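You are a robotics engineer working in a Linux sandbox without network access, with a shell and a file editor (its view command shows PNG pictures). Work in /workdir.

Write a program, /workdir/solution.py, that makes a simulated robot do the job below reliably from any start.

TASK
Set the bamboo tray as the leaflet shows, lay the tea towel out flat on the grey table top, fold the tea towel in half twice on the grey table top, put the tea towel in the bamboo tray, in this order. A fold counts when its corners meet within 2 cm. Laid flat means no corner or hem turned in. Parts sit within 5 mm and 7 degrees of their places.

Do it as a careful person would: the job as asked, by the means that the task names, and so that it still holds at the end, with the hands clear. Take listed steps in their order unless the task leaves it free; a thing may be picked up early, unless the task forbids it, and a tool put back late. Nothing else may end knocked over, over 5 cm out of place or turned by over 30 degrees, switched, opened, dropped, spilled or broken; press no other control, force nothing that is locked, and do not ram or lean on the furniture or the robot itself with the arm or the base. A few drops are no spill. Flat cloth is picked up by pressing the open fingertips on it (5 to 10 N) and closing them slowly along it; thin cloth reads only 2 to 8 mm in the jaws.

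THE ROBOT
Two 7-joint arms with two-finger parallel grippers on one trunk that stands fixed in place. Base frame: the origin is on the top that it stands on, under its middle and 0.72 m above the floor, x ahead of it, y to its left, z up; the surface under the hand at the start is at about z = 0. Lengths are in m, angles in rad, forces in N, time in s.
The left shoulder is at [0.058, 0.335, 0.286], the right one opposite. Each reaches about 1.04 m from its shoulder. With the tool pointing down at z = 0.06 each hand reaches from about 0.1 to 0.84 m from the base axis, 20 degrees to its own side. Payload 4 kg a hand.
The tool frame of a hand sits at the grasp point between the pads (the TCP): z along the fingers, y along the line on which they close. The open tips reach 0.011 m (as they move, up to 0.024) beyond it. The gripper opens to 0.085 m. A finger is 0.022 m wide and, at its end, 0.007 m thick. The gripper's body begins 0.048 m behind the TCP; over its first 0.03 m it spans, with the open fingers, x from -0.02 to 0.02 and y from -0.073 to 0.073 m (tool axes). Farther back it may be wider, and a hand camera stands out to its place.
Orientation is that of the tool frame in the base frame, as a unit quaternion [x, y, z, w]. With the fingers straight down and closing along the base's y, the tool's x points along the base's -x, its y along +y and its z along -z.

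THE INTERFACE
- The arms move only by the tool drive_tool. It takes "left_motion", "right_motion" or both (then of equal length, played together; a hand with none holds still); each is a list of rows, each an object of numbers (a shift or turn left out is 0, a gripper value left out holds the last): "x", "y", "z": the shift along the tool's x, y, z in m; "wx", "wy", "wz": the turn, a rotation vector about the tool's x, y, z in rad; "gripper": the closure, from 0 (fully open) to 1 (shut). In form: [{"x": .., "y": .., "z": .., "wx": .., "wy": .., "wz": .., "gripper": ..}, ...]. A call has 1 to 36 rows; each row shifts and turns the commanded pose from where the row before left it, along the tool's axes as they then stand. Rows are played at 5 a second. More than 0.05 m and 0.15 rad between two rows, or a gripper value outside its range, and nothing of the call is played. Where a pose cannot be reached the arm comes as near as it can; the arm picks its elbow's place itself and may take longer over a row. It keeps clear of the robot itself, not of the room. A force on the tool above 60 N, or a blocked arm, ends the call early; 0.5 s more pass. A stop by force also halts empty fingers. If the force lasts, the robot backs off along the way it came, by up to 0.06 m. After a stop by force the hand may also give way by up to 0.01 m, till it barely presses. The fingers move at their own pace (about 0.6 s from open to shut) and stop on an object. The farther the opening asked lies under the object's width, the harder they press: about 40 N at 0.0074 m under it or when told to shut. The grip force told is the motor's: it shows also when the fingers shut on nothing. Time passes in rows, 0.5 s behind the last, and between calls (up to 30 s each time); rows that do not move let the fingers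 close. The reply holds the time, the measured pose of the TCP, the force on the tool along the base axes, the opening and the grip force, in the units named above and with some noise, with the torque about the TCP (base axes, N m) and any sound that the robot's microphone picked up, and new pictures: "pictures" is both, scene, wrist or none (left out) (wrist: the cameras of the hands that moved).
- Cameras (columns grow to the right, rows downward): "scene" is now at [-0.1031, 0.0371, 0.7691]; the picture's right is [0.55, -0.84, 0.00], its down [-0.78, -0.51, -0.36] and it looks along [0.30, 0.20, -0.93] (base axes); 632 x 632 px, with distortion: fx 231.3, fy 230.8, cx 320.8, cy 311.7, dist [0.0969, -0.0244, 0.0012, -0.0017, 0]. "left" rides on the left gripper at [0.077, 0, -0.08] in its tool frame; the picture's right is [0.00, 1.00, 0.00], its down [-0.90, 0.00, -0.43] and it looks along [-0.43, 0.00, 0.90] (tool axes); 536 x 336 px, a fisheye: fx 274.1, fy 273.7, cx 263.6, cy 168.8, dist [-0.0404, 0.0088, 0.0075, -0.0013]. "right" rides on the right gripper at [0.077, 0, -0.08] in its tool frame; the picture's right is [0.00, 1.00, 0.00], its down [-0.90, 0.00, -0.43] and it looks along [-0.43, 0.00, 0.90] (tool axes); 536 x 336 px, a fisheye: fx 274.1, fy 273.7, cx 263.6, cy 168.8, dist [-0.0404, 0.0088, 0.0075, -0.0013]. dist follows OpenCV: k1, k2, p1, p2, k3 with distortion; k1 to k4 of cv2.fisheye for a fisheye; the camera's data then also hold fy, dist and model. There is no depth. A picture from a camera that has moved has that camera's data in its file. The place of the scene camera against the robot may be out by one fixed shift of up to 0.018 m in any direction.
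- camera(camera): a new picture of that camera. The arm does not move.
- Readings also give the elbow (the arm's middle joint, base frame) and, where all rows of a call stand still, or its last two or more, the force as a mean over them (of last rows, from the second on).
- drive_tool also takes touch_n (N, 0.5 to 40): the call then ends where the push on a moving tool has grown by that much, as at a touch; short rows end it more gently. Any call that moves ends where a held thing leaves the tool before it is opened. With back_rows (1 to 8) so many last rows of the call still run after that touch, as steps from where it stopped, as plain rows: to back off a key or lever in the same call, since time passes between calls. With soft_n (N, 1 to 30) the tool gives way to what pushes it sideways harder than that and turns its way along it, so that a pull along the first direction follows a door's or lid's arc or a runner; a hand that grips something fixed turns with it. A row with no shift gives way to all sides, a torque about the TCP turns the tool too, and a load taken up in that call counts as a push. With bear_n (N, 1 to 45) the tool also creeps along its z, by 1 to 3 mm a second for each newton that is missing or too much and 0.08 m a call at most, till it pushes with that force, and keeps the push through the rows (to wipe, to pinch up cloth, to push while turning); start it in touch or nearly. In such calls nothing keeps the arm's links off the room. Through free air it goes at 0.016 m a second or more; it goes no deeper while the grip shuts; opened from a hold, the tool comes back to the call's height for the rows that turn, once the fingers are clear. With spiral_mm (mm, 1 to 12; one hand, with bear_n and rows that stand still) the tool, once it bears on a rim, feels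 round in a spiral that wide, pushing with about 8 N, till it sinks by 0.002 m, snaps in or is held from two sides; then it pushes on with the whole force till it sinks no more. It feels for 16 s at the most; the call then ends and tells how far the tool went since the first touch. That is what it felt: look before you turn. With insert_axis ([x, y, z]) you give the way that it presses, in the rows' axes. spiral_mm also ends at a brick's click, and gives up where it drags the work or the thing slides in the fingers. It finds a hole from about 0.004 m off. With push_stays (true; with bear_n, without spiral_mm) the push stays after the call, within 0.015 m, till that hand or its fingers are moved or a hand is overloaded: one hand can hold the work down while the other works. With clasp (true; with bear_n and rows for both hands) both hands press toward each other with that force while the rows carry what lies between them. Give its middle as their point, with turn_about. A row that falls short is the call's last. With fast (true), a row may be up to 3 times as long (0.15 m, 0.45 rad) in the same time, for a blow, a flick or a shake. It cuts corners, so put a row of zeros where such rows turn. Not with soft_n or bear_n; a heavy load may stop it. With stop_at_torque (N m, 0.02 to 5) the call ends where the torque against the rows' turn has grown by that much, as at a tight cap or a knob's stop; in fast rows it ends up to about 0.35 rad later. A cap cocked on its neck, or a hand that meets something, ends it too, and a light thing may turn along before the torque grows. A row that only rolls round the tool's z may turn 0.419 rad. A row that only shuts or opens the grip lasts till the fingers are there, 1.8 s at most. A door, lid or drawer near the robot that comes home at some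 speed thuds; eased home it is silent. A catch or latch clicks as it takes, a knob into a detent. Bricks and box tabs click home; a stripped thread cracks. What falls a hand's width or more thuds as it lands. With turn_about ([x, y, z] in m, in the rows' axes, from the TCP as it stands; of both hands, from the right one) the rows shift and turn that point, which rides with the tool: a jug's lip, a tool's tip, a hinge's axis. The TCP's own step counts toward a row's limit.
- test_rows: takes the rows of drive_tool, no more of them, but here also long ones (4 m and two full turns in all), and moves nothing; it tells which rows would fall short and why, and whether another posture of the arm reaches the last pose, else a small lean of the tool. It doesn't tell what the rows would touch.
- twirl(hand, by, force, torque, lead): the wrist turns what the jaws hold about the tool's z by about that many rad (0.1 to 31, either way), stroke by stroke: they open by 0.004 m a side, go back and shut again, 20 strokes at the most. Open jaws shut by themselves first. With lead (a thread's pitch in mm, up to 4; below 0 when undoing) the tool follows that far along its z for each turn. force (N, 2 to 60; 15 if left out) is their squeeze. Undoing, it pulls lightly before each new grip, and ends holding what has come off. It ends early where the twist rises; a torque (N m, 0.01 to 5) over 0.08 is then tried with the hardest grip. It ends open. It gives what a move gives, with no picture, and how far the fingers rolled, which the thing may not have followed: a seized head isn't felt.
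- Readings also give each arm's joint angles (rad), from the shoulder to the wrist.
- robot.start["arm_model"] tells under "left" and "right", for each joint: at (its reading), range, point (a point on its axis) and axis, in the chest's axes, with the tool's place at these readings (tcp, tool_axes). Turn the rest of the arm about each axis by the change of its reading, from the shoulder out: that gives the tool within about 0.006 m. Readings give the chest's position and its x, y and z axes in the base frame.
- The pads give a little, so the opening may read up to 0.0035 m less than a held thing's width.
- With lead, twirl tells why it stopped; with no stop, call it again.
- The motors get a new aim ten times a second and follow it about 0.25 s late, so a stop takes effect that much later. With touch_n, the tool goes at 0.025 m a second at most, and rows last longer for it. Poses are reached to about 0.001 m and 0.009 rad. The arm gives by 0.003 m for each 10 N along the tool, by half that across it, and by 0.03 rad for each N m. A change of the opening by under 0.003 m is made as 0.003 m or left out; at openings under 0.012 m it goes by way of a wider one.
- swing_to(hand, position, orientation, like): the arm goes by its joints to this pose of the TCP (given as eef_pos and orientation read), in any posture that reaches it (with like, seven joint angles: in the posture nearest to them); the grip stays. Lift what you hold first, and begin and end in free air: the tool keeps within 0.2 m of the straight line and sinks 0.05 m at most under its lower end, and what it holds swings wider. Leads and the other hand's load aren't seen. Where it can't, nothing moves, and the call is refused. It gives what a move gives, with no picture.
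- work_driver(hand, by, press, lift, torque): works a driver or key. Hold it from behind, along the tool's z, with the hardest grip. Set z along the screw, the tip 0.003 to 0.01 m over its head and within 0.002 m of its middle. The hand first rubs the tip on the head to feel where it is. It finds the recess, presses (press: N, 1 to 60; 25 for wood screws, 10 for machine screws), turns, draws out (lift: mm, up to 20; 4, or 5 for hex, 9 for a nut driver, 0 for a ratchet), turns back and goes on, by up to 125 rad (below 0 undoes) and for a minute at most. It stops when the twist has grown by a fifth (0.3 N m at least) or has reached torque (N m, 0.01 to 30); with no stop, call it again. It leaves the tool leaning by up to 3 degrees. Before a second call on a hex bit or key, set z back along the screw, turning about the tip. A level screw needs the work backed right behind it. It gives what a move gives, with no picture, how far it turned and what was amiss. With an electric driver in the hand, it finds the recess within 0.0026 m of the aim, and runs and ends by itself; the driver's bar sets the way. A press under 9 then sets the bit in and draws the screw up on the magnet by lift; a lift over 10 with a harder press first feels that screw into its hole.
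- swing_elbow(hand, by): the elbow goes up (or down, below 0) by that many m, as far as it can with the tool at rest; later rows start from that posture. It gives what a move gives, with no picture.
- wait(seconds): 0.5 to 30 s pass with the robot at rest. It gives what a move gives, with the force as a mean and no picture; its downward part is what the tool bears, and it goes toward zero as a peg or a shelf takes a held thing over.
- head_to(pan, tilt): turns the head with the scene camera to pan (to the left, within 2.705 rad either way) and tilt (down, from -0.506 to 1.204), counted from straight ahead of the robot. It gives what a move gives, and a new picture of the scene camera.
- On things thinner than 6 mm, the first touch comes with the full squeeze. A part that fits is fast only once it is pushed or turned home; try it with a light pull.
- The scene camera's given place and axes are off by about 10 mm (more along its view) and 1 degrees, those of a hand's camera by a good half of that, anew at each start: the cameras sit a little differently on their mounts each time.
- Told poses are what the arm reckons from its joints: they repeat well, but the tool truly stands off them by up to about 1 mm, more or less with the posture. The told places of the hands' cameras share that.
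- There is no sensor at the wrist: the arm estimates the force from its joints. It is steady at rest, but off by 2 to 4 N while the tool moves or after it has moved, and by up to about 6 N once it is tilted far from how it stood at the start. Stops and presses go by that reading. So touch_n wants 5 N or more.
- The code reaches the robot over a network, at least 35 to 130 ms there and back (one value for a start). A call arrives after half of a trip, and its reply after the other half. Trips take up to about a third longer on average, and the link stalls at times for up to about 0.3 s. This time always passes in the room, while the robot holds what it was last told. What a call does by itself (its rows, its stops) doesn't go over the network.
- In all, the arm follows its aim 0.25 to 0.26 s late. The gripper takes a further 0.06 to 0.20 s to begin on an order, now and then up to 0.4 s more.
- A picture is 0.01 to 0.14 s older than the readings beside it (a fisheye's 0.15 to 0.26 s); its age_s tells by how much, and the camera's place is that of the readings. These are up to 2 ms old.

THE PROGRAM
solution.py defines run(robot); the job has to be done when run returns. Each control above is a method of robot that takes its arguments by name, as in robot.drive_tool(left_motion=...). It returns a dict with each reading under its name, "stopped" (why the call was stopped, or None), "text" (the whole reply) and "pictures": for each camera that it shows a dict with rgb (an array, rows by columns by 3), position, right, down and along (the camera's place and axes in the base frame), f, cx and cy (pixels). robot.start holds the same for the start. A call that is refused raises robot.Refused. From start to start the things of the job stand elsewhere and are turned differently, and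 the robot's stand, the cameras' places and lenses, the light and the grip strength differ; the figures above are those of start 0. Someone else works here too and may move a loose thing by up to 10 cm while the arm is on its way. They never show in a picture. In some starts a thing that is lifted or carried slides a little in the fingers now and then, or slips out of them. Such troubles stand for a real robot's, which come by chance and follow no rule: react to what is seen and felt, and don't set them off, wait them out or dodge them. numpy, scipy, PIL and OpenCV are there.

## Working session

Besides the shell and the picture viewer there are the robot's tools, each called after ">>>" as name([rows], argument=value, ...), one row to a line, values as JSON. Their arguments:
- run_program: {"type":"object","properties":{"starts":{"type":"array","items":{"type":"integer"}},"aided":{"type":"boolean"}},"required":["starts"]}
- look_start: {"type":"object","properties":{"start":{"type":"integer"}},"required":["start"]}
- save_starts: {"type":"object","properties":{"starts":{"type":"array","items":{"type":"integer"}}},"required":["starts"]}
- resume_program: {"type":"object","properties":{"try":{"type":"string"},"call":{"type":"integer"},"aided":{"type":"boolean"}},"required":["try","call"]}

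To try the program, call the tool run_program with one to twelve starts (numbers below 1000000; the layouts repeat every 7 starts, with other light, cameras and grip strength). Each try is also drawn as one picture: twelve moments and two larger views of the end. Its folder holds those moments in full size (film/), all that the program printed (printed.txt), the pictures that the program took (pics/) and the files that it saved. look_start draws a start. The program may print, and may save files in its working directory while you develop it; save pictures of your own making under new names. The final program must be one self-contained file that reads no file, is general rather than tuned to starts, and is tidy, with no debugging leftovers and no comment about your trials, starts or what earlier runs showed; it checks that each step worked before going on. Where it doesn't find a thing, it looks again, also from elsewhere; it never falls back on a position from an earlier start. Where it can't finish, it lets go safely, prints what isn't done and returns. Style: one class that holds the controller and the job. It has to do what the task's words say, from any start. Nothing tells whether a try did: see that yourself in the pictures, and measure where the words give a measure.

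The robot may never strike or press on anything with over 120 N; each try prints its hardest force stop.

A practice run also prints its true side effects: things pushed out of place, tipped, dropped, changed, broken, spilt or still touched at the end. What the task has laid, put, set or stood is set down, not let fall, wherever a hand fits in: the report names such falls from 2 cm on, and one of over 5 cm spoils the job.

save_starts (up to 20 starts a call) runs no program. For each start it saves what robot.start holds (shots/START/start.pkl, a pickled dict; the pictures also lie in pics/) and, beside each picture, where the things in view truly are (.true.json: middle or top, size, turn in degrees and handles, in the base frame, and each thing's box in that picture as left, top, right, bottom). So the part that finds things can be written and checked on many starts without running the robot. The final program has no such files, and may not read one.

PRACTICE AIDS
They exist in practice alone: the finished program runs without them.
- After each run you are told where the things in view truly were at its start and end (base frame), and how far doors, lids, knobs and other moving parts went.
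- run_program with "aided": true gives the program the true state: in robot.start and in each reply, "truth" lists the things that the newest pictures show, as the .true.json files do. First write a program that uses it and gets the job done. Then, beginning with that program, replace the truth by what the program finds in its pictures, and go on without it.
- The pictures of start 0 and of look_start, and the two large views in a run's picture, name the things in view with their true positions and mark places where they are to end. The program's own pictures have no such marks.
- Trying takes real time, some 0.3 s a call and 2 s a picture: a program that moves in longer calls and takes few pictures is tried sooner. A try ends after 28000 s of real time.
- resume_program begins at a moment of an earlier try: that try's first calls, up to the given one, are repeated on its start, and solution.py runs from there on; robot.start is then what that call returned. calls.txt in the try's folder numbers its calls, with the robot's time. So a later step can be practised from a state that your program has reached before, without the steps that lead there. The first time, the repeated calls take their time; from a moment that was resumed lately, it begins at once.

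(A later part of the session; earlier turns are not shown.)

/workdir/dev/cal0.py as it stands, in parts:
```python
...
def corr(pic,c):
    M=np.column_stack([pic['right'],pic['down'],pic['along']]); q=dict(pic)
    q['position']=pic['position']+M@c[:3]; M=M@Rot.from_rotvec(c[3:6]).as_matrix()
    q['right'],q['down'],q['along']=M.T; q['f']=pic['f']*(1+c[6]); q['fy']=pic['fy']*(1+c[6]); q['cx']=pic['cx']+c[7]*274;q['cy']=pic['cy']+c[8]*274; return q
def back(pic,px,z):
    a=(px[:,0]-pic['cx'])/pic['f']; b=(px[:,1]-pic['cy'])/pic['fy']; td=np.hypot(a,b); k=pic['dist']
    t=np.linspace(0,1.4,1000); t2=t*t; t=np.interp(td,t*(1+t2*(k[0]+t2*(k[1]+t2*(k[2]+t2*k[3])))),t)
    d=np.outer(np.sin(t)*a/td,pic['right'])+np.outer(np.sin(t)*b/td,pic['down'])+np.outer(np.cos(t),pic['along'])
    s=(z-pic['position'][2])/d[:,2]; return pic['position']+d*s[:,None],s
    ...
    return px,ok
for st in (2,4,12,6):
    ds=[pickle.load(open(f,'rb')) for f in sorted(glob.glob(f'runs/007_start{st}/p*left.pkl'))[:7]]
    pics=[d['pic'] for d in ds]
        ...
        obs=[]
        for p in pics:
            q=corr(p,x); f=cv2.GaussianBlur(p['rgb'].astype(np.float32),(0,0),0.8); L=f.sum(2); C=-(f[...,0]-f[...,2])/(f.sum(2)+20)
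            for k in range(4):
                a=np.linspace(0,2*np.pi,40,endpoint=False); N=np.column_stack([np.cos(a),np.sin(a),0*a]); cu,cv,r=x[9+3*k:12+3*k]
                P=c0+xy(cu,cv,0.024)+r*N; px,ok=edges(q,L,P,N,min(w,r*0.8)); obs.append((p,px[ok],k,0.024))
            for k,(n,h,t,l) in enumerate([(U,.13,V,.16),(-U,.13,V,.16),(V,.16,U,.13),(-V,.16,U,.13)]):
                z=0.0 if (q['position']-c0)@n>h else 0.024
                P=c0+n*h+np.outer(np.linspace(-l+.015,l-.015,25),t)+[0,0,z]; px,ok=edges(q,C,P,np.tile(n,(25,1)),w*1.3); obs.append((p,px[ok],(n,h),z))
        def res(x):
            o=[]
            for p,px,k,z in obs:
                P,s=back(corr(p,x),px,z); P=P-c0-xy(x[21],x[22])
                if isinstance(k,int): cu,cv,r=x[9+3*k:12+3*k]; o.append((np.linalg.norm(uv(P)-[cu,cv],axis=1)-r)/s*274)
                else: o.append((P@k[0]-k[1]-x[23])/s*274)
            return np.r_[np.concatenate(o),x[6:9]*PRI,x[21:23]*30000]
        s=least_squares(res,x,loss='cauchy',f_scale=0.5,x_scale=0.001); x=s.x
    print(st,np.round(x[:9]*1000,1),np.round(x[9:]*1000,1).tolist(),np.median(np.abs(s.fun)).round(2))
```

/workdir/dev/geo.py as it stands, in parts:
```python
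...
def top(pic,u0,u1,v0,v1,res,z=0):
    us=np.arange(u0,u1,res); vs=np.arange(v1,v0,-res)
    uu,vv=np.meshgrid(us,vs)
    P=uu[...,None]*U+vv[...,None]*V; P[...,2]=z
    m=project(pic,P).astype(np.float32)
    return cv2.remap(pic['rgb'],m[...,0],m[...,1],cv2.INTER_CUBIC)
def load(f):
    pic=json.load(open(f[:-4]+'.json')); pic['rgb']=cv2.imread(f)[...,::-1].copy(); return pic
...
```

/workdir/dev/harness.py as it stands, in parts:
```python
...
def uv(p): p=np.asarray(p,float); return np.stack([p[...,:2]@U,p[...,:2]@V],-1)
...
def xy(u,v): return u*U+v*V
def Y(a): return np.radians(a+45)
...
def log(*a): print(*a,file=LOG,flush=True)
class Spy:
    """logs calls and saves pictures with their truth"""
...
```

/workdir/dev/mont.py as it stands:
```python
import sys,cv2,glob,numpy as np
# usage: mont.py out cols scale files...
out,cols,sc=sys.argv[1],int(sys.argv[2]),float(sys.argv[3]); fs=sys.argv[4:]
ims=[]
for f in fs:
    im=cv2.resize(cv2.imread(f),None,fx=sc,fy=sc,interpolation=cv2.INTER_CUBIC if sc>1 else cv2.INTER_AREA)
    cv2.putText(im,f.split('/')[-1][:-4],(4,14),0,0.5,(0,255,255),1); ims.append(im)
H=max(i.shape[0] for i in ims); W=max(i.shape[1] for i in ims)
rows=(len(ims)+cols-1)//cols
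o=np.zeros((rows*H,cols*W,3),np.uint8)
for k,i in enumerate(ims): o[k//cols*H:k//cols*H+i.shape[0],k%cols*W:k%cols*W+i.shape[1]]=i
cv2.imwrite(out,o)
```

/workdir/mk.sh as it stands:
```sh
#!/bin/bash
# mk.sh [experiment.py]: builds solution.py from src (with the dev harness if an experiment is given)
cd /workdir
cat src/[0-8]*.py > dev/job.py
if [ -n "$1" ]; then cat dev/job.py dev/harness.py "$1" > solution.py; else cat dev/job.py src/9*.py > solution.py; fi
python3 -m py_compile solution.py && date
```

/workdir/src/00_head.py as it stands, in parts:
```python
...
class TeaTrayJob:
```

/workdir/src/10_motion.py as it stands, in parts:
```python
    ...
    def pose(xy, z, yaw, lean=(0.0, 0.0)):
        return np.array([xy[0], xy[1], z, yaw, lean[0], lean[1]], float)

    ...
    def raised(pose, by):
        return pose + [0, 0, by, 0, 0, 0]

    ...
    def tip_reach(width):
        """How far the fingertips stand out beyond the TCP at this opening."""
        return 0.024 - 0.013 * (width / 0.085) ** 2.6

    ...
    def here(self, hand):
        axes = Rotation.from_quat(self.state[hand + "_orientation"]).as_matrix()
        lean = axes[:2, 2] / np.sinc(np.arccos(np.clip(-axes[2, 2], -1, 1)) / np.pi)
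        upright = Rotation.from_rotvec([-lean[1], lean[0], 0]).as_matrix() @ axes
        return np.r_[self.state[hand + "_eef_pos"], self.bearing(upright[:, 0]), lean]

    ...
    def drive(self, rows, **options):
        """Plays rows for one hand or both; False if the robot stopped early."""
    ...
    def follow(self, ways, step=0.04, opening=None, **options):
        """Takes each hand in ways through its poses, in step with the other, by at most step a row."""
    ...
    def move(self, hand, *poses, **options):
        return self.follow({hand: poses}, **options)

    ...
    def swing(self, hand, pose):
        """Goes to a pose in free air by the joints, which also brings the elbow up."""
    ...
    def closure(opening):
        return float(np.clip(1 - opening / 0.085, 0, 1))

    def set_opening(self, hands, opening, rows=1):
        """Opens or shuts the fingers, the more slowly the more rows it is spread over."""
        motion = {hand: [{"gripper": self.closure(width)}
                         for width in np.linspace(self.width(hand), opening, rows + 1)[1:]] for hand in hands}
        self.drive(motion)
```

View /workdir/v/a.png

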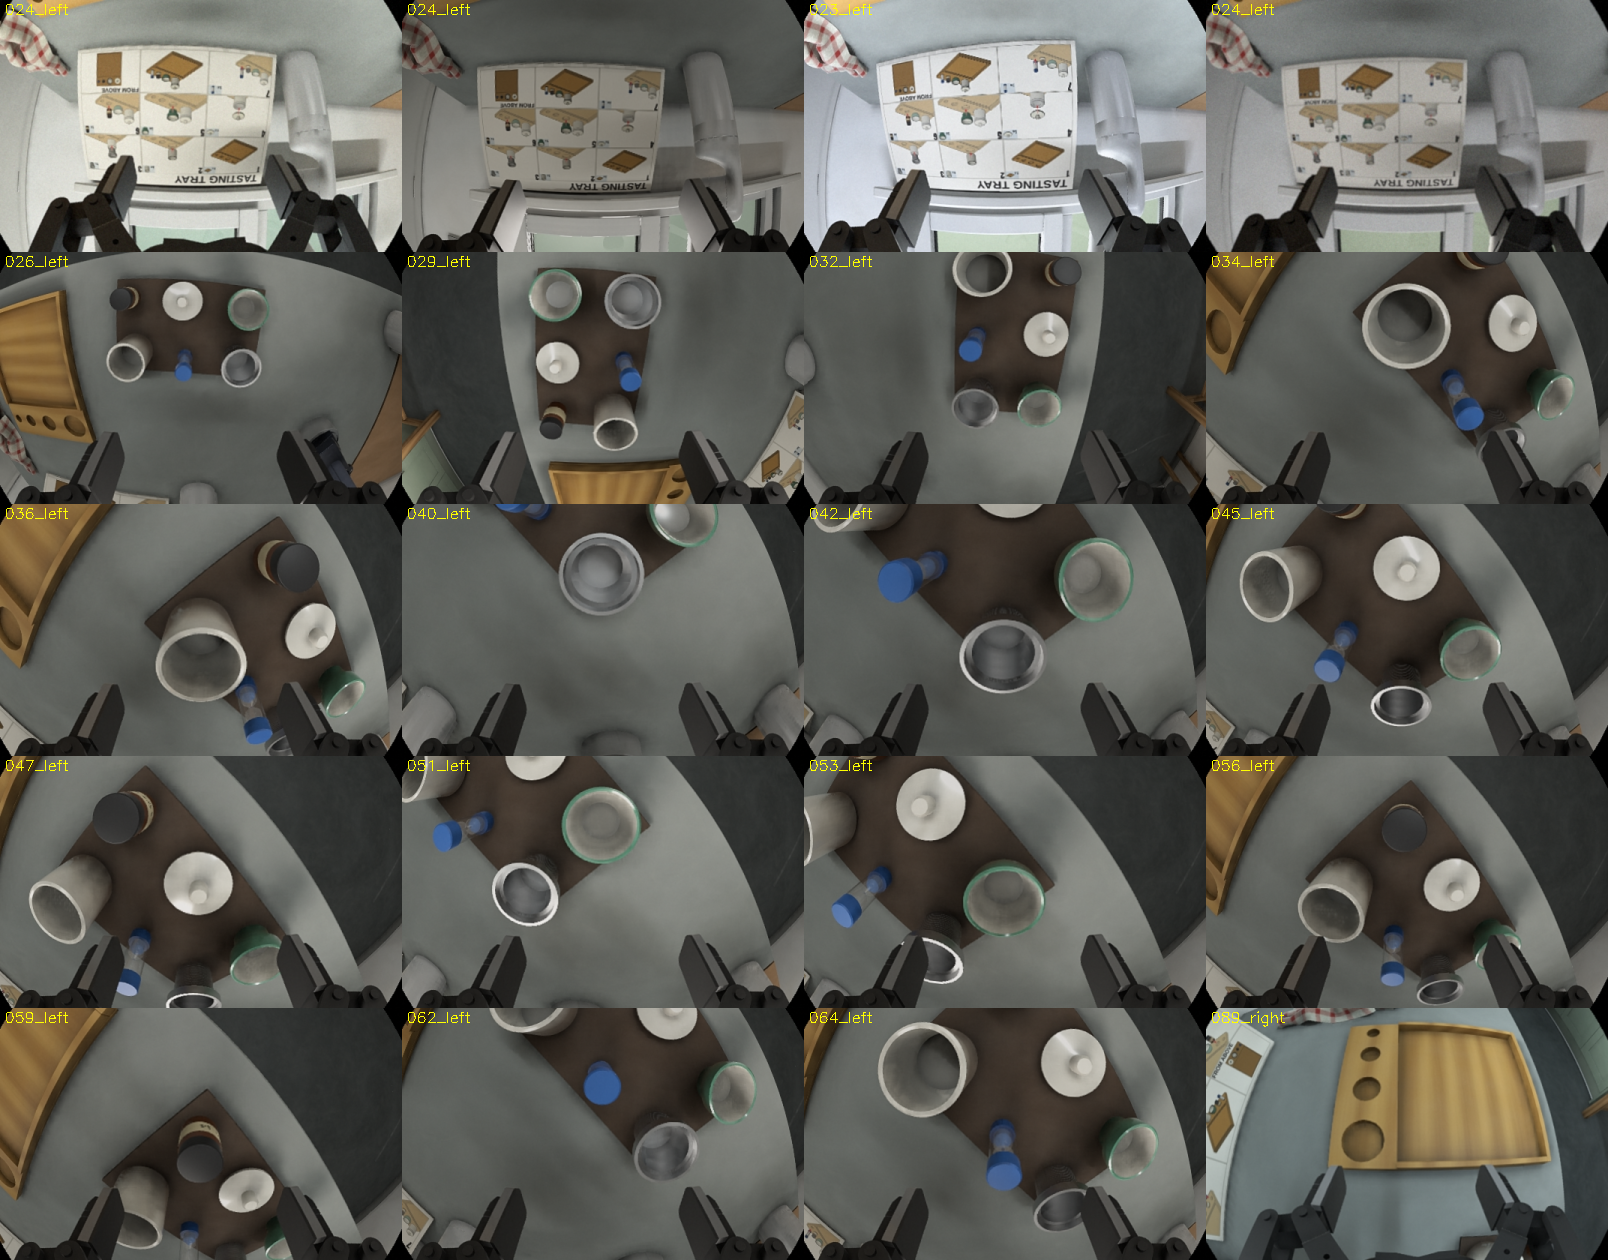

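```bash
cd /workdir; python3 - <<'EOF'
s=open('dev/cal0.py').read()
s=s.replace("s=least_squares(res,x,loss='cauchy',f_scale=0.5,x_scale=0.001); x=s.x","""x[6:9]=0
        for it in range(4):
            W=1/np.sqrt(1+(res(x)/max(0.5,w*200))**2); W[-5:]=1
            s=least_squares(lambda x:res(x)*W,x,x_scale=0.001,method='lm',max_nfev=100); x=s.x""")
s+='''    for p in pics:
        o=''
        for pp,px,k,z in obs:
            if pp is p and isinstance(k,int) and len(px)>20:
                P,_=back(corr(p,x),px,z); cu,cv,r=x[9+3*k:12+3*k]; d=uv(P-c0-xy(x[21],x[22]))-[cu,cv]
                f=least_squares(lambda c:np.linalg.norm(d-c[:2],axis=1)-c[2],[0,0,r],loss='soft_l1',f_scale=0.0003)
                o+=str(np.round(f.x*1000,1))+'%.2f  '%(np.median(abs(f.fun))*1000)
        if st in(2,4): print('    ',o)
'''
s=s.replace("o.append((P@k[0]-k[1]-x[23])/s*274)","o.append((P@k[0]-k[1]-x[23])/s*274*float(sys.argv[2]))").replace("x[21:23]*30000]","x[21:23]*30000+x[23]*1e-3]")
open('dev/cal0.py','w').write(s)
EOF
python3 dev/cal0.py [1e4,1e4,1e4] 0.01
```

```text
2 [ -2.7   6.9 -15.3  -1.7   4.   17.5  -0.   -0.    0. ] [-93.3, 116.7, 28.7, -14.8, 115.8, 20.8, 52.6, 115.0, 16.6, 105.2, 114.2, 11.6, -0.0, 0.0, 0.5] 0.14
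     [-0.1 -0.3 28.7]0.21  [-0.1 -0.4 20.7]0.17  [-0.  -0.5 16.5]0.13  [-0.  -0.3 11.6]0.11  
     [-0.1  0.3 28.8]0.12  [-0.   0.2 20.8]0.11  [ 0.1 -0.  16.6]0.09  
     [-0.  -0.2 28.8]0.14  [-0.3 -0.1 20.7]0.15  [-0.2  0.  16.5]0.14  [-0.2 -0.  11.4]0.20  
     [-0.3 -0.4 28.6]0.18  [-0.4 -0.5 20.8]0.12  [-0.4 -0.4 16.6]0.11  [-0.2 -0.2 11.5]0.11  
     [ 0.7  0.  28.5]0.12  [ 0.4 -0.  20.8]0.11  [ 0.3 -0.1 16.7]0.11  [ 0.5  0.1 11.7]0.08  
     [ 0.2 -0.  28.6]0.15  [ 0.1  0.1 20.7]0.11  [ 0.   0.3 16.6]0.11  
     [-1.7  1.4 28.6]0.11  [-1.8  1.5 20.8]0.13  [-1.9  1.5 16.6]0.08  [-2.   1.7 11.5]0.16  
4 [-4.   0.1  9.6 13.4 19.7 -7.1 -0.  -0.   0. ] [-93.5, 115.6, 28.8, -14.7, 116.1, 20.8, 53.2, 116.5, 16.7, 106.4, 116.9, 11.7, -0.0, 0.0, 1.6] 0.2
     [ 0.5 -0.3 28.7]0.21  [ 0.2 -0.1 20.7]0.14  [ 0.1  0.2 16.7]0.14  [-0.2  0.3 11.7]0.11  
     [-0.1  0.3 28.8]0.14  [-0.2 -0.  20.8]0.10  [-0.6 -0.5 16.5]0.12  
     [-0.2 -0.8 28.9]0.15  [-0.3 -0.6 20.8]0.14  [-0.4 -0.5 16.6]0.16  [-0.8 -0.6 11.5]0.20  
     [ 0.6 -0.5 28.8]0.10  [ 0.4 -0.3 20.9]0.15  [ 0.5 -0.3 16.7]0.13  [ 0.3 -0.3 11.6]0.10  
     [ 0.5  0.1 20.8]0.10  [ 0.4  0.1 16.7]0.10  [ 0.2  0.1 11.8]0.08  
     [-0.3  0.5 28.8]0.13  [-0.3  0.5 20.9]0.09  [-0.2  0.4 16.7]0.11  
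     [-1.7 -0.3 28.5]0.13  [-2.4  0.1 20.8]0.14  [-2.6  0.2 16.6]0.09  [-2.9  0.2 11.7]0.11  
12 [-2.8  2.9  6.7  1.9 10.4 -6.2  0.  -0.   0. ] [-91.7, 113.7, 28.5, -13.8, 114.7, 20.6, 53.2, 115.6, 16.5, 105.5, 116.0, 11.6, 0.0, -0.0, -0.2] 0.16
6 [-2.   3.  -3.5  2.2  5.9  8.   0.  -0.   0. ] [-93.3, 114.4, 28.4, -15.3, 114.1, 20.6, 51.8, 113.8, 16.5, 104.3, 113.6, 11.4, -0.0, -0.0, -0.5] 0.15
```

```bash
cd /workdir; cat > dev/e2.py <<'EOF'
def run(robot):
    r=Spy(robot); j=r.job=TeaTrayJob(r); T=dict(r.truth); L='left'
    def look():
        r.camera(camera=L); j.state=r.wait(seconds=0.6); r.camera(camera=L)
    j.swing('right',P(0.02,-0.44,0.3,-45))
    j.swing(L,P(0.62,-0.1,0.27,-35)); look()
    for a in [(0.63,-0.06,0.12,-125),(0.63,-0.08,0.22,-170),(0.63,-0.06,0.22,100),(0.63,-0.05,0.11,60),(0.62,-0.04,0.11,0),(0.6,-0.04,0.16,0,25,0)]:
        j.move(L,P(*a)); look()
    c0=np.array([0.56,0.338])
    W=[c0+xy(u,0.115) for u in (-0.0925,-0.0145,0.053,0.1055)]
    for n,w,H,dia,depth,yaw,floor in [('brewing cup',0,.062,.056,.03,-45,0.03),('steel infuser',0,.052,.058,.009,-45,0.05),('china lid',0,.029,.014,.013,-45,0.09),('tasting bowl',1,.042,.058,.016,45,0.03),('sample jar',2,.052,.032,.022,-45,0.03),('sand timer',3,.072,.022,.028,0,0.03)]:
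        r.camera(camera='scene'); T.update(r.truth)
        c=T[n]['centre']; top=T[n]['foot_top_z'][1]; op=min(0.085,dia+0.024)
        z=top-depth+j.tip_reach(dia)
        j.move(L,j.pose(j.here(L)[:2],0.17,j.here(L)[3]),j.pose(c[:2],0.17,Y(yaw)),j.pose(c[:2],top+0.04,Y(yaw)),opening=op)
        j.state=r.wait(seconds=0.5); r.camera(camera=L)
        j.move(L,j.pose(c[:2],z,Y(yaw)),step=0.02)
        j.set_opening([L],0,3)
        j.move(L,j.pose(c[:2],z+0.03,Y(yaw)),step=0.02); j.state=r.wait(seconds=0.5); r.camera(camera=L)
        foot=z-0.006
        j.move(L,j.pose(c[:2],foot+0.12,Y(yaw)),j.pose(W[w],foot+0.12,Y(0)),j.pose(W[w],foot+floor+(0.04 if n=='steel infuser' else 0),Y(0)),step=0.03)
        j.state=r.wait(seconds=0.5); r.camera(camera=L); log(n,r.truth.get(n),'foot',foot)
        j.move(L,j.pose(W[w],foot,Y(0)),step=0.003,touch_n=6); log('foot z',j.here(L)[2]-foot)
        j.set_opening([L],op,2)
        j.move(L,j.raised(j.here(L),0.05),step=0.025); j.state=r.wait(seconds=0.5); r.camera(camera=L); log(n,r.truth.get(n))
    j.move(L,P(0.62,-0.06,0.2,0)); look()
    j.move(L,P(0.65,0.0,0.2,90)); look()
EOF
./mk.sh dev/e2.py
```

```text
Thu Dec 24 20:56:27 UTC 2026
```

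>>> run_program(starts=[5,4], aided=true)

```text
start 5: the program ran to its end; ended at 184 s after 140 calls; force stops 0; side effects: none; picture: runs/008_start5/film.png
truly, at the start (base frame, m): brewing cup middle [0.388, 0.118, 0.037], turned 35.0 degrees; steel infuser middle [0.258, 0.025, 0.032], turned 35.0 degrees; china lid middle [0.379, 0.01, 0.021], turned 35.0 degrees; tasting bowl middle [0.306, -0.042, 0.027], turned 35.0 degrees; sample jar middle [0.446, 0.054, 0.032], turned 35.0 degrees; sand timer middle [0.32, 0.075, 0.042], turned 35.0 degrees; tea towel middle [0.588, 0.655, 0.017], its own corners [[0.648, 0.542, 0.001], [0.746, 0.611, 0.001], [0.558, 0.821, 0.001], [0.446, 0.727, 0.001]], 43% lying open; grey table top top [0.235, 0.289, 0.0], turned -135.0 degrees; bamboo tray top [0.589, 0.309, 0.006], turned 45.0 degrees; tasting leaflet middle [0.223, 0.575, 0.133], turned 53.0 degrees; short parts board middle [0.346, 0.039, 0.003], turned 35.0 degrees; bamboo tray middle [0.56, 0.338, 0.012], turned 45.0 degrees
truly, at the end (base frame, m): brewing cup middle [0.414, 0.354, 0.037], turned 81.0 degrees; steel infuser middle [0.415, 0.353, 0.052], turned 76.0 degrees; china lid middle [0.414, 0.354, 0.086], turned 80.0 degrees; tasting bowl middle [0.465, 0.411, 0.032], turned -8.0 degrees; sample jar middle [0.516, 0.457, 0.032], turned 79.0 degrees; sand timer middle [0.554, 0.494, 0.042], turned 35.0 degrees; tea towel middle [0.588, 0.655, 0.017], its own corners [[0.648, 0.542, 0.001], [0.746, 0.611, 0.001], [0.558, 0.821, 0.001], [0.446, 0.727, 0.001]], 43% lying open; grey table top top [0.235, 0.289, 0.0], turned -135.0 degrees; bamboo tray top [0.589, 0.309, 0.006], turned 45.0 degrees; bamboo tray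 middle [0.56, 0.338, 0.012], turned 45.0 degrees; tasting leaflet middle [0.223, 0.575, 0.133], turned 53.0 degrees; short parts board middle [0.346, 0.039, 0.003], turned 35.0 degrees

start 4: the program ran to its end; ended at 184 s after 140 calls; force stops 0; side effects: none; picture: runs/008_start4/film.png
truly, at the start (base frame, m): brewing cup middle [0.408, 0.124, 0.037], turned 40.0 degrees; steel infuser middle [0.286, 0.02, 0.032], turned 40.0 degrees; china lid middle [0.408, 0.016, 0.021], turned 40.0 degrees; tasting bowl middle [0.339, -0.042, 0.027], turned 40.0 degrees; sample jar middle [0.471, 0.065, 0.032], turned 40.0 degrees; sand timer middle [0.344, 0.076, 0.042], turned 40.0 degrees; tea towel middle [0.588, 0.655, 0.017], its own corners [[0.648, 0.542, 0.001], [0.746, 0.611, 0.001], [0.558, 0.821, 0.001], [0.446, 0.727, 0.001]], 43% lying open; grey table top top [0.235, 0.289, 0.0], turned -135.0 degrees; bamboo tray top [0.589, 0.309, 0.006], turned 45.0 degrees; short parts board middle [0.373, 0.041, 0.003], turned 40.0 degrees; bamboo tray middle [0.56, 0.338, 0.012], turned 45.0 degrees; tasting leaflet middle [0.189, 0.62, 0.133], turned 41.0 degrees
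truly, at the end (base frame, m): brewing cup middle [0.414, 0.353, 0.037], turned 86.0 degrees; steel infuser middle [0.415, 0.352, 0.052], turned 85.0 degrees; china lid middle [0.414, 0.353, 0.086], turned 85.0 degrees; tasting bowl middle [0.469, 0.41, 0.027], turned -5.0 degrees; sample jar middle [0.422, 0.104, 0.032], turned 25.0 degrees; sand timer middle [0.554, 0.496, 0.042], turned 37.0 degrees; tea towel middle [0.588, 0.655, 0.017], its own corners [[0.648, 0.542, 0.001], [0.746, 0.611, 0.001], [0.558, 0.821, 0.001], [0.446, 0.727, 0.001]], 43% lying open; grey table top top [0.235, 0.289, 0.0], turned -135.0 degrees; bamboo tray top [0.589, 0.309, 0.006], turned 45.0 degrees; bamboo tray middle [0.56, 0.338, 0.012], turned 45.0 degrees; tasting leaflet middle [0.189, 0.62, 0.133], turned 41.0 degrees
```

```bash
cd /workdir; for s in 5 4; do grep -E "touch_n|foot|^(brew|steel|china|tasting|sample|sand)" runs/008_start$s/log.txt | sed "s/'name.*'centre'//; s/'size.*'tilt'//; s/, 'box.*\]//; s/q\[.*\]//" | cut -c1-150; done; grep -A16 "china lid" runs/008_start5/log.txt | sed -n 17,36p | cut -c1-120
sed -i "s#for st in (2,4,12,6):#for st in (5,4):#; s#runs/007_start#runs/008_start#; s#\[:7\]#[int(sys.argv[3]):14:2]#; s#st in(2,4)#1#" dev/cal0.py;  python3 dev/cal0.py [1e4,1e4,1e4] 0.01 0;  python3 dev/cal0.py [1e4,1e4,1e4] 0.01 1;  python3 dev/mont.py v/a.png 5 0.6 $(ls runs/008_start5/pics/*left.png | tail -n +16 | head -25)
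```

```text
brewing cup {: [0.413, 0.354, 0.062], : 0, 'foot_top_z': [0.031, 0.093]} foot 0.05160718396837873
43 drive_tool t62/65 {'touch_n': 6} l[0.5428, -0.0425, 0.0576] w0.0552 F[-1.4, -0.6, -0.9]  stopped in row 11 (left hand): the force on the tool chang
foot z 0.005992816031621266
brewing cup {: [0.414, 0.354, 0.037], : 0, 'foot_top_z': [0.006, 0.068]}
steel infuser {: [0.414, 0.354, 0.118], : 0, 'foot_top_z': [0.092, 0.144]} foot 0.06218754226129571
60 drive_tool t86/96 {'touch_n': 6} l[0.5431, -0.0435, 0.0879] w0.0581 F[-1.0, 0.2, 0.7]  stopped in row 24 (left hand): the force on the tool changed
foot z 0.025712457738704293
steel infuser {: [0.415, 0.353, 0.052], : 0, 'foot_top_z': [0.026, 0.078]}
china lid {: [0.414, 0.354, 0.106], : 0, 'foot_top_z': [0.091, 0.12]} foot 0.03988049473528801
77 drive_tool t106/121 {'touch_n': 6} l[0.5423, -0.0424, 0.1101] w0.0156 F[-1.4, 0.4, 1.2]  stopped in row 9 (left hand): the force on the tool change
foot z 0.07021950526471199
china lid {: [0.414, 0.354, 0.086], : 0, 'foot_top_z': [0.071, 0.1]}
tasting bowl {: [0.47, 0.408, 0.049], : 0, 'foot_top_z': [0.027, 0.07]} foot 0.04518754226129571
94 drive_tool t128/144 {'touch_n': 6} l[0.6209, -0.0432, 0.0634] w0.0568 F[-0.9, -0.2, -0.4]  stopped in row 6 (left hand): the force on the tool chan
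foot z 0.018212457738704287
tasting bowl {: [0.465, 0.411, 0.032], : 18, 'foot_top_z': [-0.001, 0.065]}
sample jar {: [0.515, 0.456, 0.05], : 0, 'foot_top_z': [0.024, 0.076]} foot 0.052974716214814845
111 drive_tool t150/166 {'touch_n': 6} l[0.6886, -0.0419, 0.0634] w0.0312 F[0.3, -0.2, -0.3]  stopped in row 9 (left hand): the force on the tool chan
foot z 0.010425283785185153
sample jar {: [0.516, 0.457, 0.032], : 0, 'foot_top_z': [0.006, 0.058]}
sand timer {: [0.555, 0.494, 0.067], : 0, 'foot_top_z': [0.031, 0.103]} foot 0.06761296243778747
128 drive_tool t173/189 {'touch_n': 6} l[0.7404, -0.0426, 0.0731] w0.0216 F[-0.5, 0.4, -0.7]  stopped in row 10 (left hand): the force on the tool cha
foot z 0.005487037562212527
sand timer {: [0.554, 0.494, 0.042], : 0, 'foot_top_z': [0.006, 0.078]}
brewing cup {: [0.415, 0.354, 0.061], : 0, 'foot_top_z': [0.03, 0.092]} foot 0.05160718396837873
43 drive_tool t61/62 {'touch_n': 6} l[0.5425, -0.0417, 0.0577] w0.0555 F[-0.5, -2.4, 1.1]  stopped in row 11 (left hand): the force on the tool change
foot z 0.006092816031621269
brewing cup {: [0.414, 0.353, 0.037], : 0, 'foot_top_z': [0.006, 0.068]}
steel infuser {: [0.415, 0.353, 0.118], : 0, 'foot_top_z': [0.091, 0.144]} foot 0.06218754226129571
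60 drive_tool t85/89 {'touch_n': 6} l[0.5426, -0.0439, 0.0886] w0.0585 F[0.1, 0.1, 3.6]  stopped in row 24 (left hand): the force on the tool changed 
foot z 0.026412457738704286
steel infuser {: [0.415, 0.352, 0.052], : 0, 'foot_top_z': [0.026, 0.078]}
china lid {: [0.414, 0.353, 0.104], : 0, 'foot_top_z': [0.089, 0.119]} foot 0.03988049473528801
77 drive_tool t106/116 {'touch_n': 6} l[0.5427, -0.0428, 0.1112] w0.0156 F[-1.6, -2.6, 1.6]  stopped in row 9 (left hand): the force on the tool chang
foot z 0.07131950526471198
china lid {: [0.414, 0.353, 0.086], : 0, 'foot_top_z': [0.071, 0.1]}
tasting bowl {: [0.467, 0.409, 0.051], : 0, 'foot_top_z': [0.03, 0.072]} foot 0.04518754226129571
94 drive_tool t129/141 {'touch_n': 6} l[0.6208, -0.0419, 0.0517] w0.0562 F[-0.9, -0.7, 2.9]  stopped in row 10 (left hand): the force on the tool chan
foot z 0.0065124577387042915
tasting bowl {: [0.469, 0.41, 0.027], : 0, 'foot_top_z': [0.006, 0.048]}
sample jar {: [0.422, 0.104, 0.032], : 0, 'foot_top_z': [0.006, 0.058]} foot 0.052974716214814845
111 drive_tool t151/159 {'touch_n': 6} l[0.6877, -0.0425, 0.0526] w0.0 F[-0.3, -0.5, 1.1]  
foot z -0.00037471621481484363
sample jar {: [0.422, 0.104, 0.032], : 0, 'foot_top_z': [0.006, 0.058]}
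sand timer {: [0.554, 0.492, 0.063], : 0, 'foot_top_z': [0.027, 0.099]} foot 0.06761296243778747
128 drive_tool t172/178 {'touch_n': 6} l[0.741, -0.0433, 0.0857] w0.022 F[-1.4, -1.7, 3.5]  stopped in row 6 (left hand): the force on the tool change
foot z 0.018087037562212527
sand timer {: [0.554, 0.496, 0.042], : 0, 'foot_top_z': [0.006, 0.078]}
90 camera left
91 drive_tool t125/140  l[0.621, -0.043, 0.0729] w0.0568 F[-1.7, -1.4, -0.9] q[-0.2, 0.6, 0.0, 1.9, -0.0, 0.6, -0.6] 
92 wait t126/141 {'seconds': 0.5} 
93 camera left
tasting bowl {'name': 'tasting bowl', 'centre': [0.47, 0.408, 0.049], 'size': [0.058, 0.057, 0.042], 'yaw': -10.0, 'tilt
94 drive_tool t128/144 {'touch_n': 6} l[0.6209, -0.0432, 0.0634] w0.0568 F[-0.9, -0.2, -0.4] q[-0.2, 0.6, 0.0, 1.9, -0.0
foot z 0.018212457738704287
95 drive_tool t129/145  l[0.621, -0.0431, 0.0633] w0.0827 F[-0.5, 0.2, -0.8] q[-0.2, 0.6, 0.0, 1.9, -0.0, 0.6, -0.6] 
5 [ -1.5   2.  -10.9  -8.8  10.7  -9.3  -0.   -0.   -0. ] [-92.8, 113.6, 28.7, -14.2, 114.7, 20.8, 53.3, 115.8, 16.6, 106.1, 116.2, 11.5, -0.0, -0.0, 0.1] 0.15
     [-0.4 -0.8 28.6]0.19  [-0.3 -0.5 20.8]0.17  [-0.2 -0.5 16.6]0.21  [-0.3 -0.1 11.6]0.12  
     [ 0.   0.1 28.8]0.16  [ 0.1  0.2 20.8]0.11  [-0.   0.  16.5]0.12  
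     [ 0.2 -0.5 28.7]0.13  [-0.  -0.6 20.7]0.13  [ 0.1 -0.8 16.5]0.12  [ 0.  -0.6 11.4]0.23  
     [-0.3  0.4 28.6]0.15  [-0.4  0.1 20.9]0.14  [-0.2  0.1 16.6]0.11  [ 0.1  0.2 11.5]0.13  
     [ 0.9  0.1 28.6]0.15  [ 0.5  0.  20.8]0.12  [ 0.6 -0.  16.8]0.15  [ 0.8  0.2 11.8]0.09  
     [ 0.2  0.  28.5]0.13  [-0.   0.1 20.7]0.09  [ 0.   0.2 16.7]0.09  
     [-1.2  0.9 28.5]0.10  [-1.7  0.5 20.8]0.10  [-1.4  0.2 16.7]0.10  [-1.2  0.1 11.6]0.15  
4 [-3.  -0.4 11.5 11.3 14.2  2.8  0.  -0.   0. ] [-92.3, 116.4, 28.5, -14.3, 116.2, 20.7, 52.7, 116.0, 16.5, 105.3, 115.9, 11.6, -0.0, 0.0, 0.9] 0.14
     [-0.3 -0.  28.5]0.20  [-0.1  0.  20.6]0.11  [ 0.3  0.3 16.5]0.15  [ 0.4  0.2 11.4]0.14  
     [ 0.4 -0.1 28.4]0.14  [ 0.2  0.  20.6]0.12  [-0.   0.  16.4]0.07  
     [-0.6  0.3 28.6]0.17  [-0.6  0.1 20.6]0.11  [-0.6  0.  16.5]0.11  [-1.2 -0.2 11.2]0.16  
     [-0.2 -0.5 28.6]0.13  [ 0.1 -0.3 20.8]0.15  [ 0.4 -0.3 16.6]0.21  [ 0.3 -0.3 11.5]0.11  
     [ 0.1  0.2 20.6]0.13  [ 0.1  0.1 16.6]0.06  [ 0.1 -0.  11.7]0.10  
     [ 0.3  0.  28.4]0.14  [ 0.  -0.1 20.7]0.06  [-0.  -0.1 16.5]0.10  
     [-1.6  0.4 28.4]0.16  [-2.1  0.4 20.6]0.13  [-2.   0.6 16.5]0.07  [-2.2  0.6 11.5]0.11  
5 [ 0.5  1.9 -9.9 -9.4  3.1 -5.9  0.  -0.   0. ] [-92.6, 113.8, 28.6, -14.3, 114.5, 20.7, 53.0, 115.1, 16.6, 105.6, 115.5, 11.6, -0.0, -0.0, -0.0] 0.1
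     [-0.1 -0.2 28.5]0.12  [-0.1  0.1 20.7]0.21  [ 0.1  0.1 16.5]0.19  [ 0.1  0.1 11.6]0.13  
     [ 0.1  0.  28.6]0.12  [-0.1 -0.  20.7]0.09  [ 0.  -0.1 16.5]0.08  
     [-0.2 -0.1 28.7]0.12  [-0.1 -0.2 20.7]0.14  [-0.1 -0.2 16.4]0.15  [ 0.  -0.1 11.4]0.14  
     [-0.   0.1 28.5]0.15  [ 0.   0.1 20.8]0.11  [ 0.2  0.1 16.6]0.13  [ 0.3  0.1 11.5]0.15  
     [ 0.3  0.  28.5]0.10  [ 0.1  0.  20.7]0.09  [ 0.1 -0.  16.6]0.10  [ 0.  -0.  11.6]0.06  
     [ 0.4  0.1 28.4]0.12  [ 0.1  0.  20.7]0.09  [-0.   0.1 16.6]0.11  
     [-1.8 -0.  28.5]0.09  [-2.2  0.  20.7]0.12  [-2.2 -0.1 16.5]0.09  [-2.3 -0.1 11.5]0.12  
4 [-3.3 -0.6 10.6 10.6 16.2 -1.6  0.  -0.   0. ] [-92.8, 116.0, 28.6, -14.4, 116.2, 20.7, 53.0, 116.3, 16.6, 105.6, 116.4, 11.6, -0.0, -0.0, 1.3] 0.11
     [-0.2 -0.  28.6]0.19  [-0.1  0.1 20.7]0.11  [ 0.1  0.1 16.6]0.18  [ 0.2  0.1 11.5]0.11  
     [ 0.1  0.  28.7]0.15  [ 0.  -0.1 20.7]0.14  [-0.1 -0.2 16.5]0.11  
     [-0.1  0.  28.7]0.12  [-0.1 -0.  20.7]0.13  [ 0.1 -0.  16.6]0.13  [-0.3 -0.3 11.5]0.16  
     [-0.1 -0.1 28.6]0.11  [ 0.1 -0.  20.8]0.10  [ 0.1  0.1 16.6]0.11  [ 0.2  0.1 11.6]0.10  
     [ 0.1 -0.  20.8]0.09  [ 0.1 -0.  16.7]0.05  [ 0.1 -0.  11.7]0.07  
     [ 0.3  0.1 28.6]0.14  [ 0.1  0.1 20.7]0.10  [-0.   0.  16.6]0.11  
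     [-1.9  0.3 28.5]0.13  [-2.2  0.2 20.7]0.10  [-2.3  0.3 16.5]0.09  [-2.6  0.2 11.5]0.13  
```

View /workdir/v/a.png

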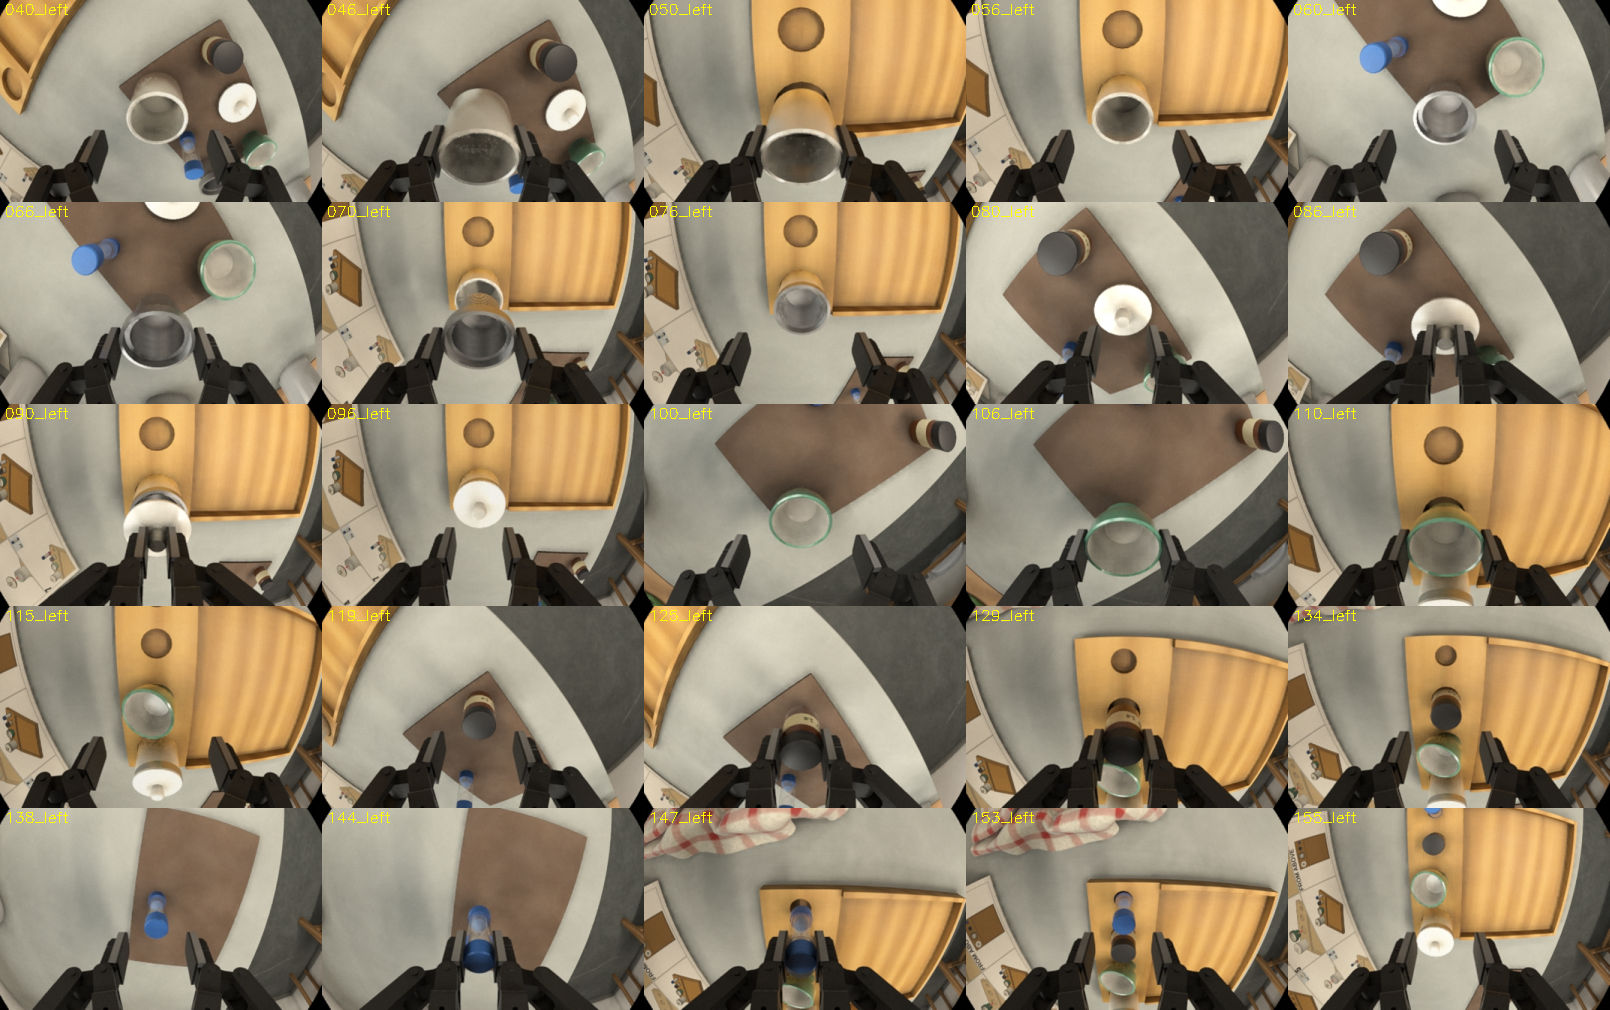

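```bash
cd /workdir; sed -i "s#xy(cu,cv,0.024)#xy(cu,cv,0.018)#; s#k,0.024))#k,0.018))#; s#if 1: print#if st==4: print#" dev/cal0.py; python3 dev/cal0.py [1e4,1e4,1e4] 0.01 1;  python3 dev/cal0.py [10,10,10] 0.01 1 | grep -v "^  "; python3 -c "
import sys,glob; sys.path.insert(0,'dev')
from geo import *
fs=sorted(glob.glob('runs/008_start5/p*left.pkl'))
ims=[]
for i in (1,7):
  p=pickle.load(open(fs[i],'rb'))['pic']; ims.append(top(p,0.47,0.8,-0.35,0.04,0.0006,0.018)[...,::-1])
cv2.imwrite('v/a.png',np.hstack(ims))
"
```

```text
5 [  0.6  -1.1  -5.9 -11.8   2.1  -1.6  -0.   -0.    0. ] [-93.0, 114.4, 28.7, -14.3, 114.7, 20.8, 53.6, 114.9, 16.7, 106.5, 115.1, 11.6, 0.0, -0.0, -1.2] 0.07
4 [-3.4 -3.4 15.1  9.  16.3 -0.6 -0.  -0.   0. ] [-93.1, 116.2, 28.8, -14.3, 116.3, 20.8, 53.3, 116.4, 16.7, 106.1, 116.4, 11.6, -0.0, 0.0, -0.7] 0.09
     [-0.2  0.1 28.7]0.16  [-0.2  0.1 20.7]0.12  [-0.1  0.1 16.6]0.14  [-0.1  0.1 11.5]0.15  
     [ 0.   0.  28.8]0.16  [-0.  -0.1 20.9]0.16  [-0.1 -0.2 16.6]0.11  
     [ 0.   0.  28.8]0.15  [-0.1 -0.  20.7]0.14  [-0.1  0.  16.6]0.14  [-0.3 -0.2 11.5]0.17  
     [-0.  -0.2 28.7]0.14  [ 0.1 -0.  20.9]0.13  [ 0.1  0.1 16.7]0.12  [ 0.1  0.  11.6]0.09  
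     [ 0.  -0.1 20.9]0.10  [ 0.1 -0.1 16.8]0.07  [ 0.1 -0.1 11.7]0.07  
     [-0.   0.  28.8]0.13  [ 0.  -0.  20.8]0.11  [-0.  -0.  16.7]0.12  
     [ 0.1  0.2 28.8]0.12  [ 0.   0.2 20.8]0.10  [ 0.   0.2 16.6]0.10  [-0.1  0.1 11.6]0.13  
5 [  0.6  -1.1  -5.7 -14.7   2.2  -2.   -1.    0.    2.8] [-93.1, 114.3, 28.8, -14.3, 114.7, 20.9, 53.6, 115.0, 16.7, 106.5, 115.2, 11.6, 0.0, -0.0, -1.2] 0.07
4 [-3.4 -3.4 15.6  1.1 16.  -1.5 -2.6 -0.6  7.5] [-93.2, 116.1, 28.8, -14.4, 116.3, 20.9, 53.3, 116.4, 16.7, 106.2, 116.6, 11.6, -0.0, 0.0, -0.6] 0.09
```

View /workdir/v/a.png

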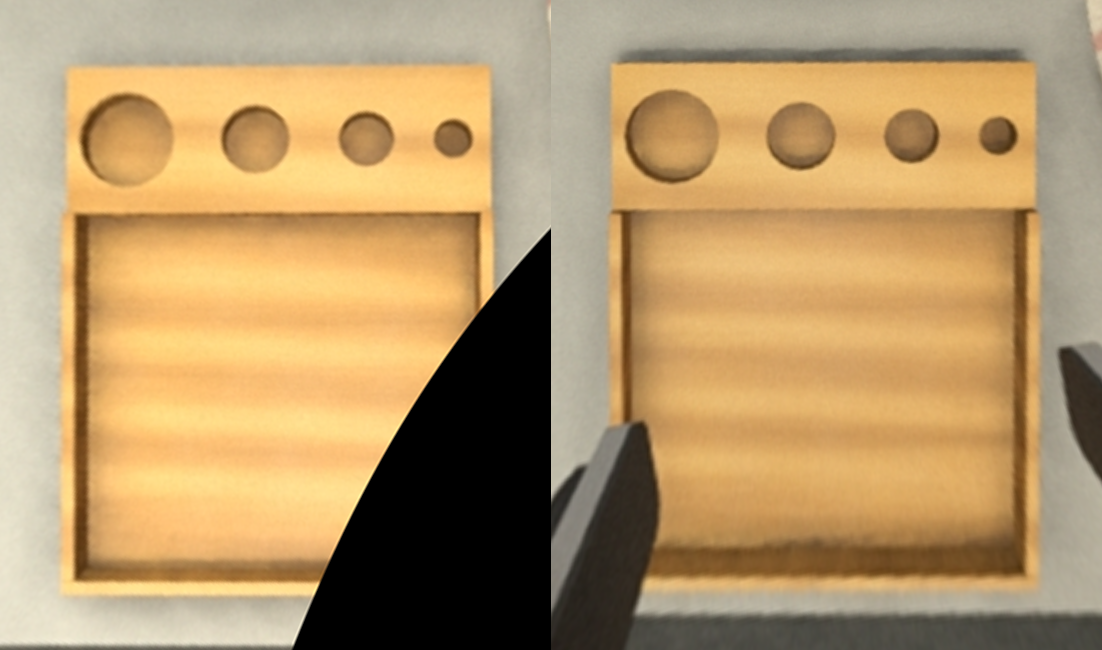

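```bash
cd /workdir; cat >> dev/harness.py <<'EOF'
def tw(r,cam='scene'):
    r.towel=True; r.camera(camera=cam); t=r.truth.get('tea towel')
    return None if t is None else np.array(t['own_corners'])
def look(j,h):
    j.robot.towel=True; j.state=j.robot.wait(seconds=0.5); j.robot.camera(camera=h)
def pinch(j,ps,op=0.04,force=7):
    j.follow({h:[np.r_[p[:2],0.07,p[3:]],np.r_[p[:2],0.034,p[3:]]] for h,p in ps.items()},opening=op)
    for h,p in ps.items():
        j.move(h,np.r_[p[:2],0.01,p[3:]],step=0.004,touch_n=5)
        j.drive({h:[dict(gripper=float(g)) for g in np.linspace(j.closure(op),1,6)[1:]]+[{}]},bear_n=force)
EOF
cat > dev/e3.py <<'EOF'
def run(robot):
    r=Spy(robot); j=r.job=TeaTrayJob(r); L='left'; R='right'
    j.move(L,P(0.85,0.12,0.2,90),opening=0.04)
    pinch(j,{L:P(0.955,0.166,0,90)})
    look(j,L)
    j.move(L,P(0.94,0.15,0.1,90),P(0.89,0.08,0.3,60,25,0),P(0.87,0.0,0.46,30,50,-15),P(0.82,-0.18,0.47,0,50,-35),P(0.4,-0.2,0.48,0,30,-70),P(0.12,-0.17,0.46,0,25,-110),step=0.05)
    tw(r)
    j.move(L,P(0.14,-0.16,0.36,0,10,-110),P(0.3,-0.11,0.15,0),P(0.46,-0.08,0.04,0))
    tw(r)
    j.swing(R,P(0.2,-0.15,0.22,-45))
    look(j,R)
EOF
./mk.sh dev/e3.py; tail -2 runs/008_start5/calls.txt
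cat > dev/show.sh <<'EOF'
#!/bin/bash
# show.sh cols scale [dir]: log + montage of the newest run's own pictures
cd /workdir; R=${3:-$(ls -d runs/*|tail -1)}; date; echo $R
grep -v " wait " $R/log.txt | sed 's/drive_tool//; s/stopped in row \([0-9]*\) (\([a-z]*\) hand): the force on the tool/touch\1/' | cut -c1-230
python3 - "$R" $1 $2 <<'PY'
import sys,glob,pickle,cv2,numpy as np
R,cols,sc=sys.argv[1],int(sys.argv[2]),float(sys.argv[3]); ims=[]
for f in sorted(glob.glob(R+'/p0*.pkl')):
    d=pickle.load(open(f,'rb')); im=d['pic']['rgb'][...,::-1]
    if d['cam']=='scene': im=cv2.resize(im[175:385,190:525],(536,336),interpolation=cv2.INTER_CUBIC)
    im=cv2.resize(im,None,fx=sc,fy=sc,interpolation=cv2.INTER_AREA); cv2.putText(im,f.split('/')[-1][:-4],(4,14),0,0.5,(0,255,255),1); ims.append(im)
while len(ims)%cols: ims.append(ims[0]*0)
cv2.imwrite('v/a.png',np.vstack([np.hstack(ims[i:i+cols]) for i in range(0,len(ims),cols)]))
PY
EOF
chmod +x dev/show.sh
```

```text
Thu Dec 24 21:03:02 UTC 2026
139 183.4 s wait
140 183.5 s camera
```

>>> resume_program(try="008_start5", call=140, aided=true)

```text
start 5: the program ran to its end; ended at 210 s after 13 calls; force stops 0; side effects: tea towel is still touched; picture: runs/009_start5/film.png
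truly, at the start (base frame, m): brewing cup middle [0.388, 0.118, 0.037], turned 35.0 degrees; steel infuser middle [0.258, 0.025, 0.032], turned 35.0 degrees; china lid middle [0.379, 0.01, 0.021], turned 35.0 degrees; tasting bowl middle [0.306, -0.042, 0.027], turned 35.0 degrees; sample jar middle [0.446, 0.054, 0.032], turned 35.0 degrees; sand timer middle [0.32, 0.075, 0.042], turned 35.0 degrees; tea towel middle [0.588, 0.655, 0.017], its own corners [[0.648, 0.542, 0.001], [0.746, 0.611, 0.001], [0.558, 0.821, 0.001], [0.446, 0.727, 0.001]], 43% lying open; grey table top top [0.235, 0.289, 0.0], turned -135.0 degrees; bamboo tray top [0.589, 0.309, 0.006], turned 45.0 degrees; tasting leaflet middle [0.223, 0.575, 0.133], turned 53.0 degrees; short parts board middle [0.346, 0.039, 0.003], turned 35.0 degrees; bamboo tray middle [0.56, 0.338, 0.012], turned 45.0 degrees
truly, at the end (base frame, m): brewing cup middle [0.414, 0.354, 0.037], turned 81.0 degrees; steel infuser middle [0.415, 0.353, 0.052], turned 76.0 degrees; china lid middle [0.414, 0.354, 0.086], turned 80.0 degrees; tasting bowl middle [0.465, 0.411, 0.032], turned -8.0 degrees; sample jar middle [0.516, 0.457, 0.032], turned 79.0 degrees; sand timer middle [0.554, 0.494, 0.042], turned 35.0 degrees; tea towel middle [0.288, 0.107, 0.013], its own corners [[0.2, -0.029, 0.001], [0.158, 0.048, 0.014], [0.396, 0.282, 0.015], [0.329, 0.084, 0.007]], 43% lying open; grey table top top [0.235, 0.289, 0.0], turned -135.0 degrees; bamboo tray top [0.589, 0.309, 0.006], turned 45.0 degrees; bamboo tray middle [0.56, 0.338, 0.012], turned 45.0 degrees; short parts board middle [0.346, 0.039, 0.003], turned 35.0 degrees; tasting leaflet middle [0.223, 0.575, 0.133], turned 53.0 degrees
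```

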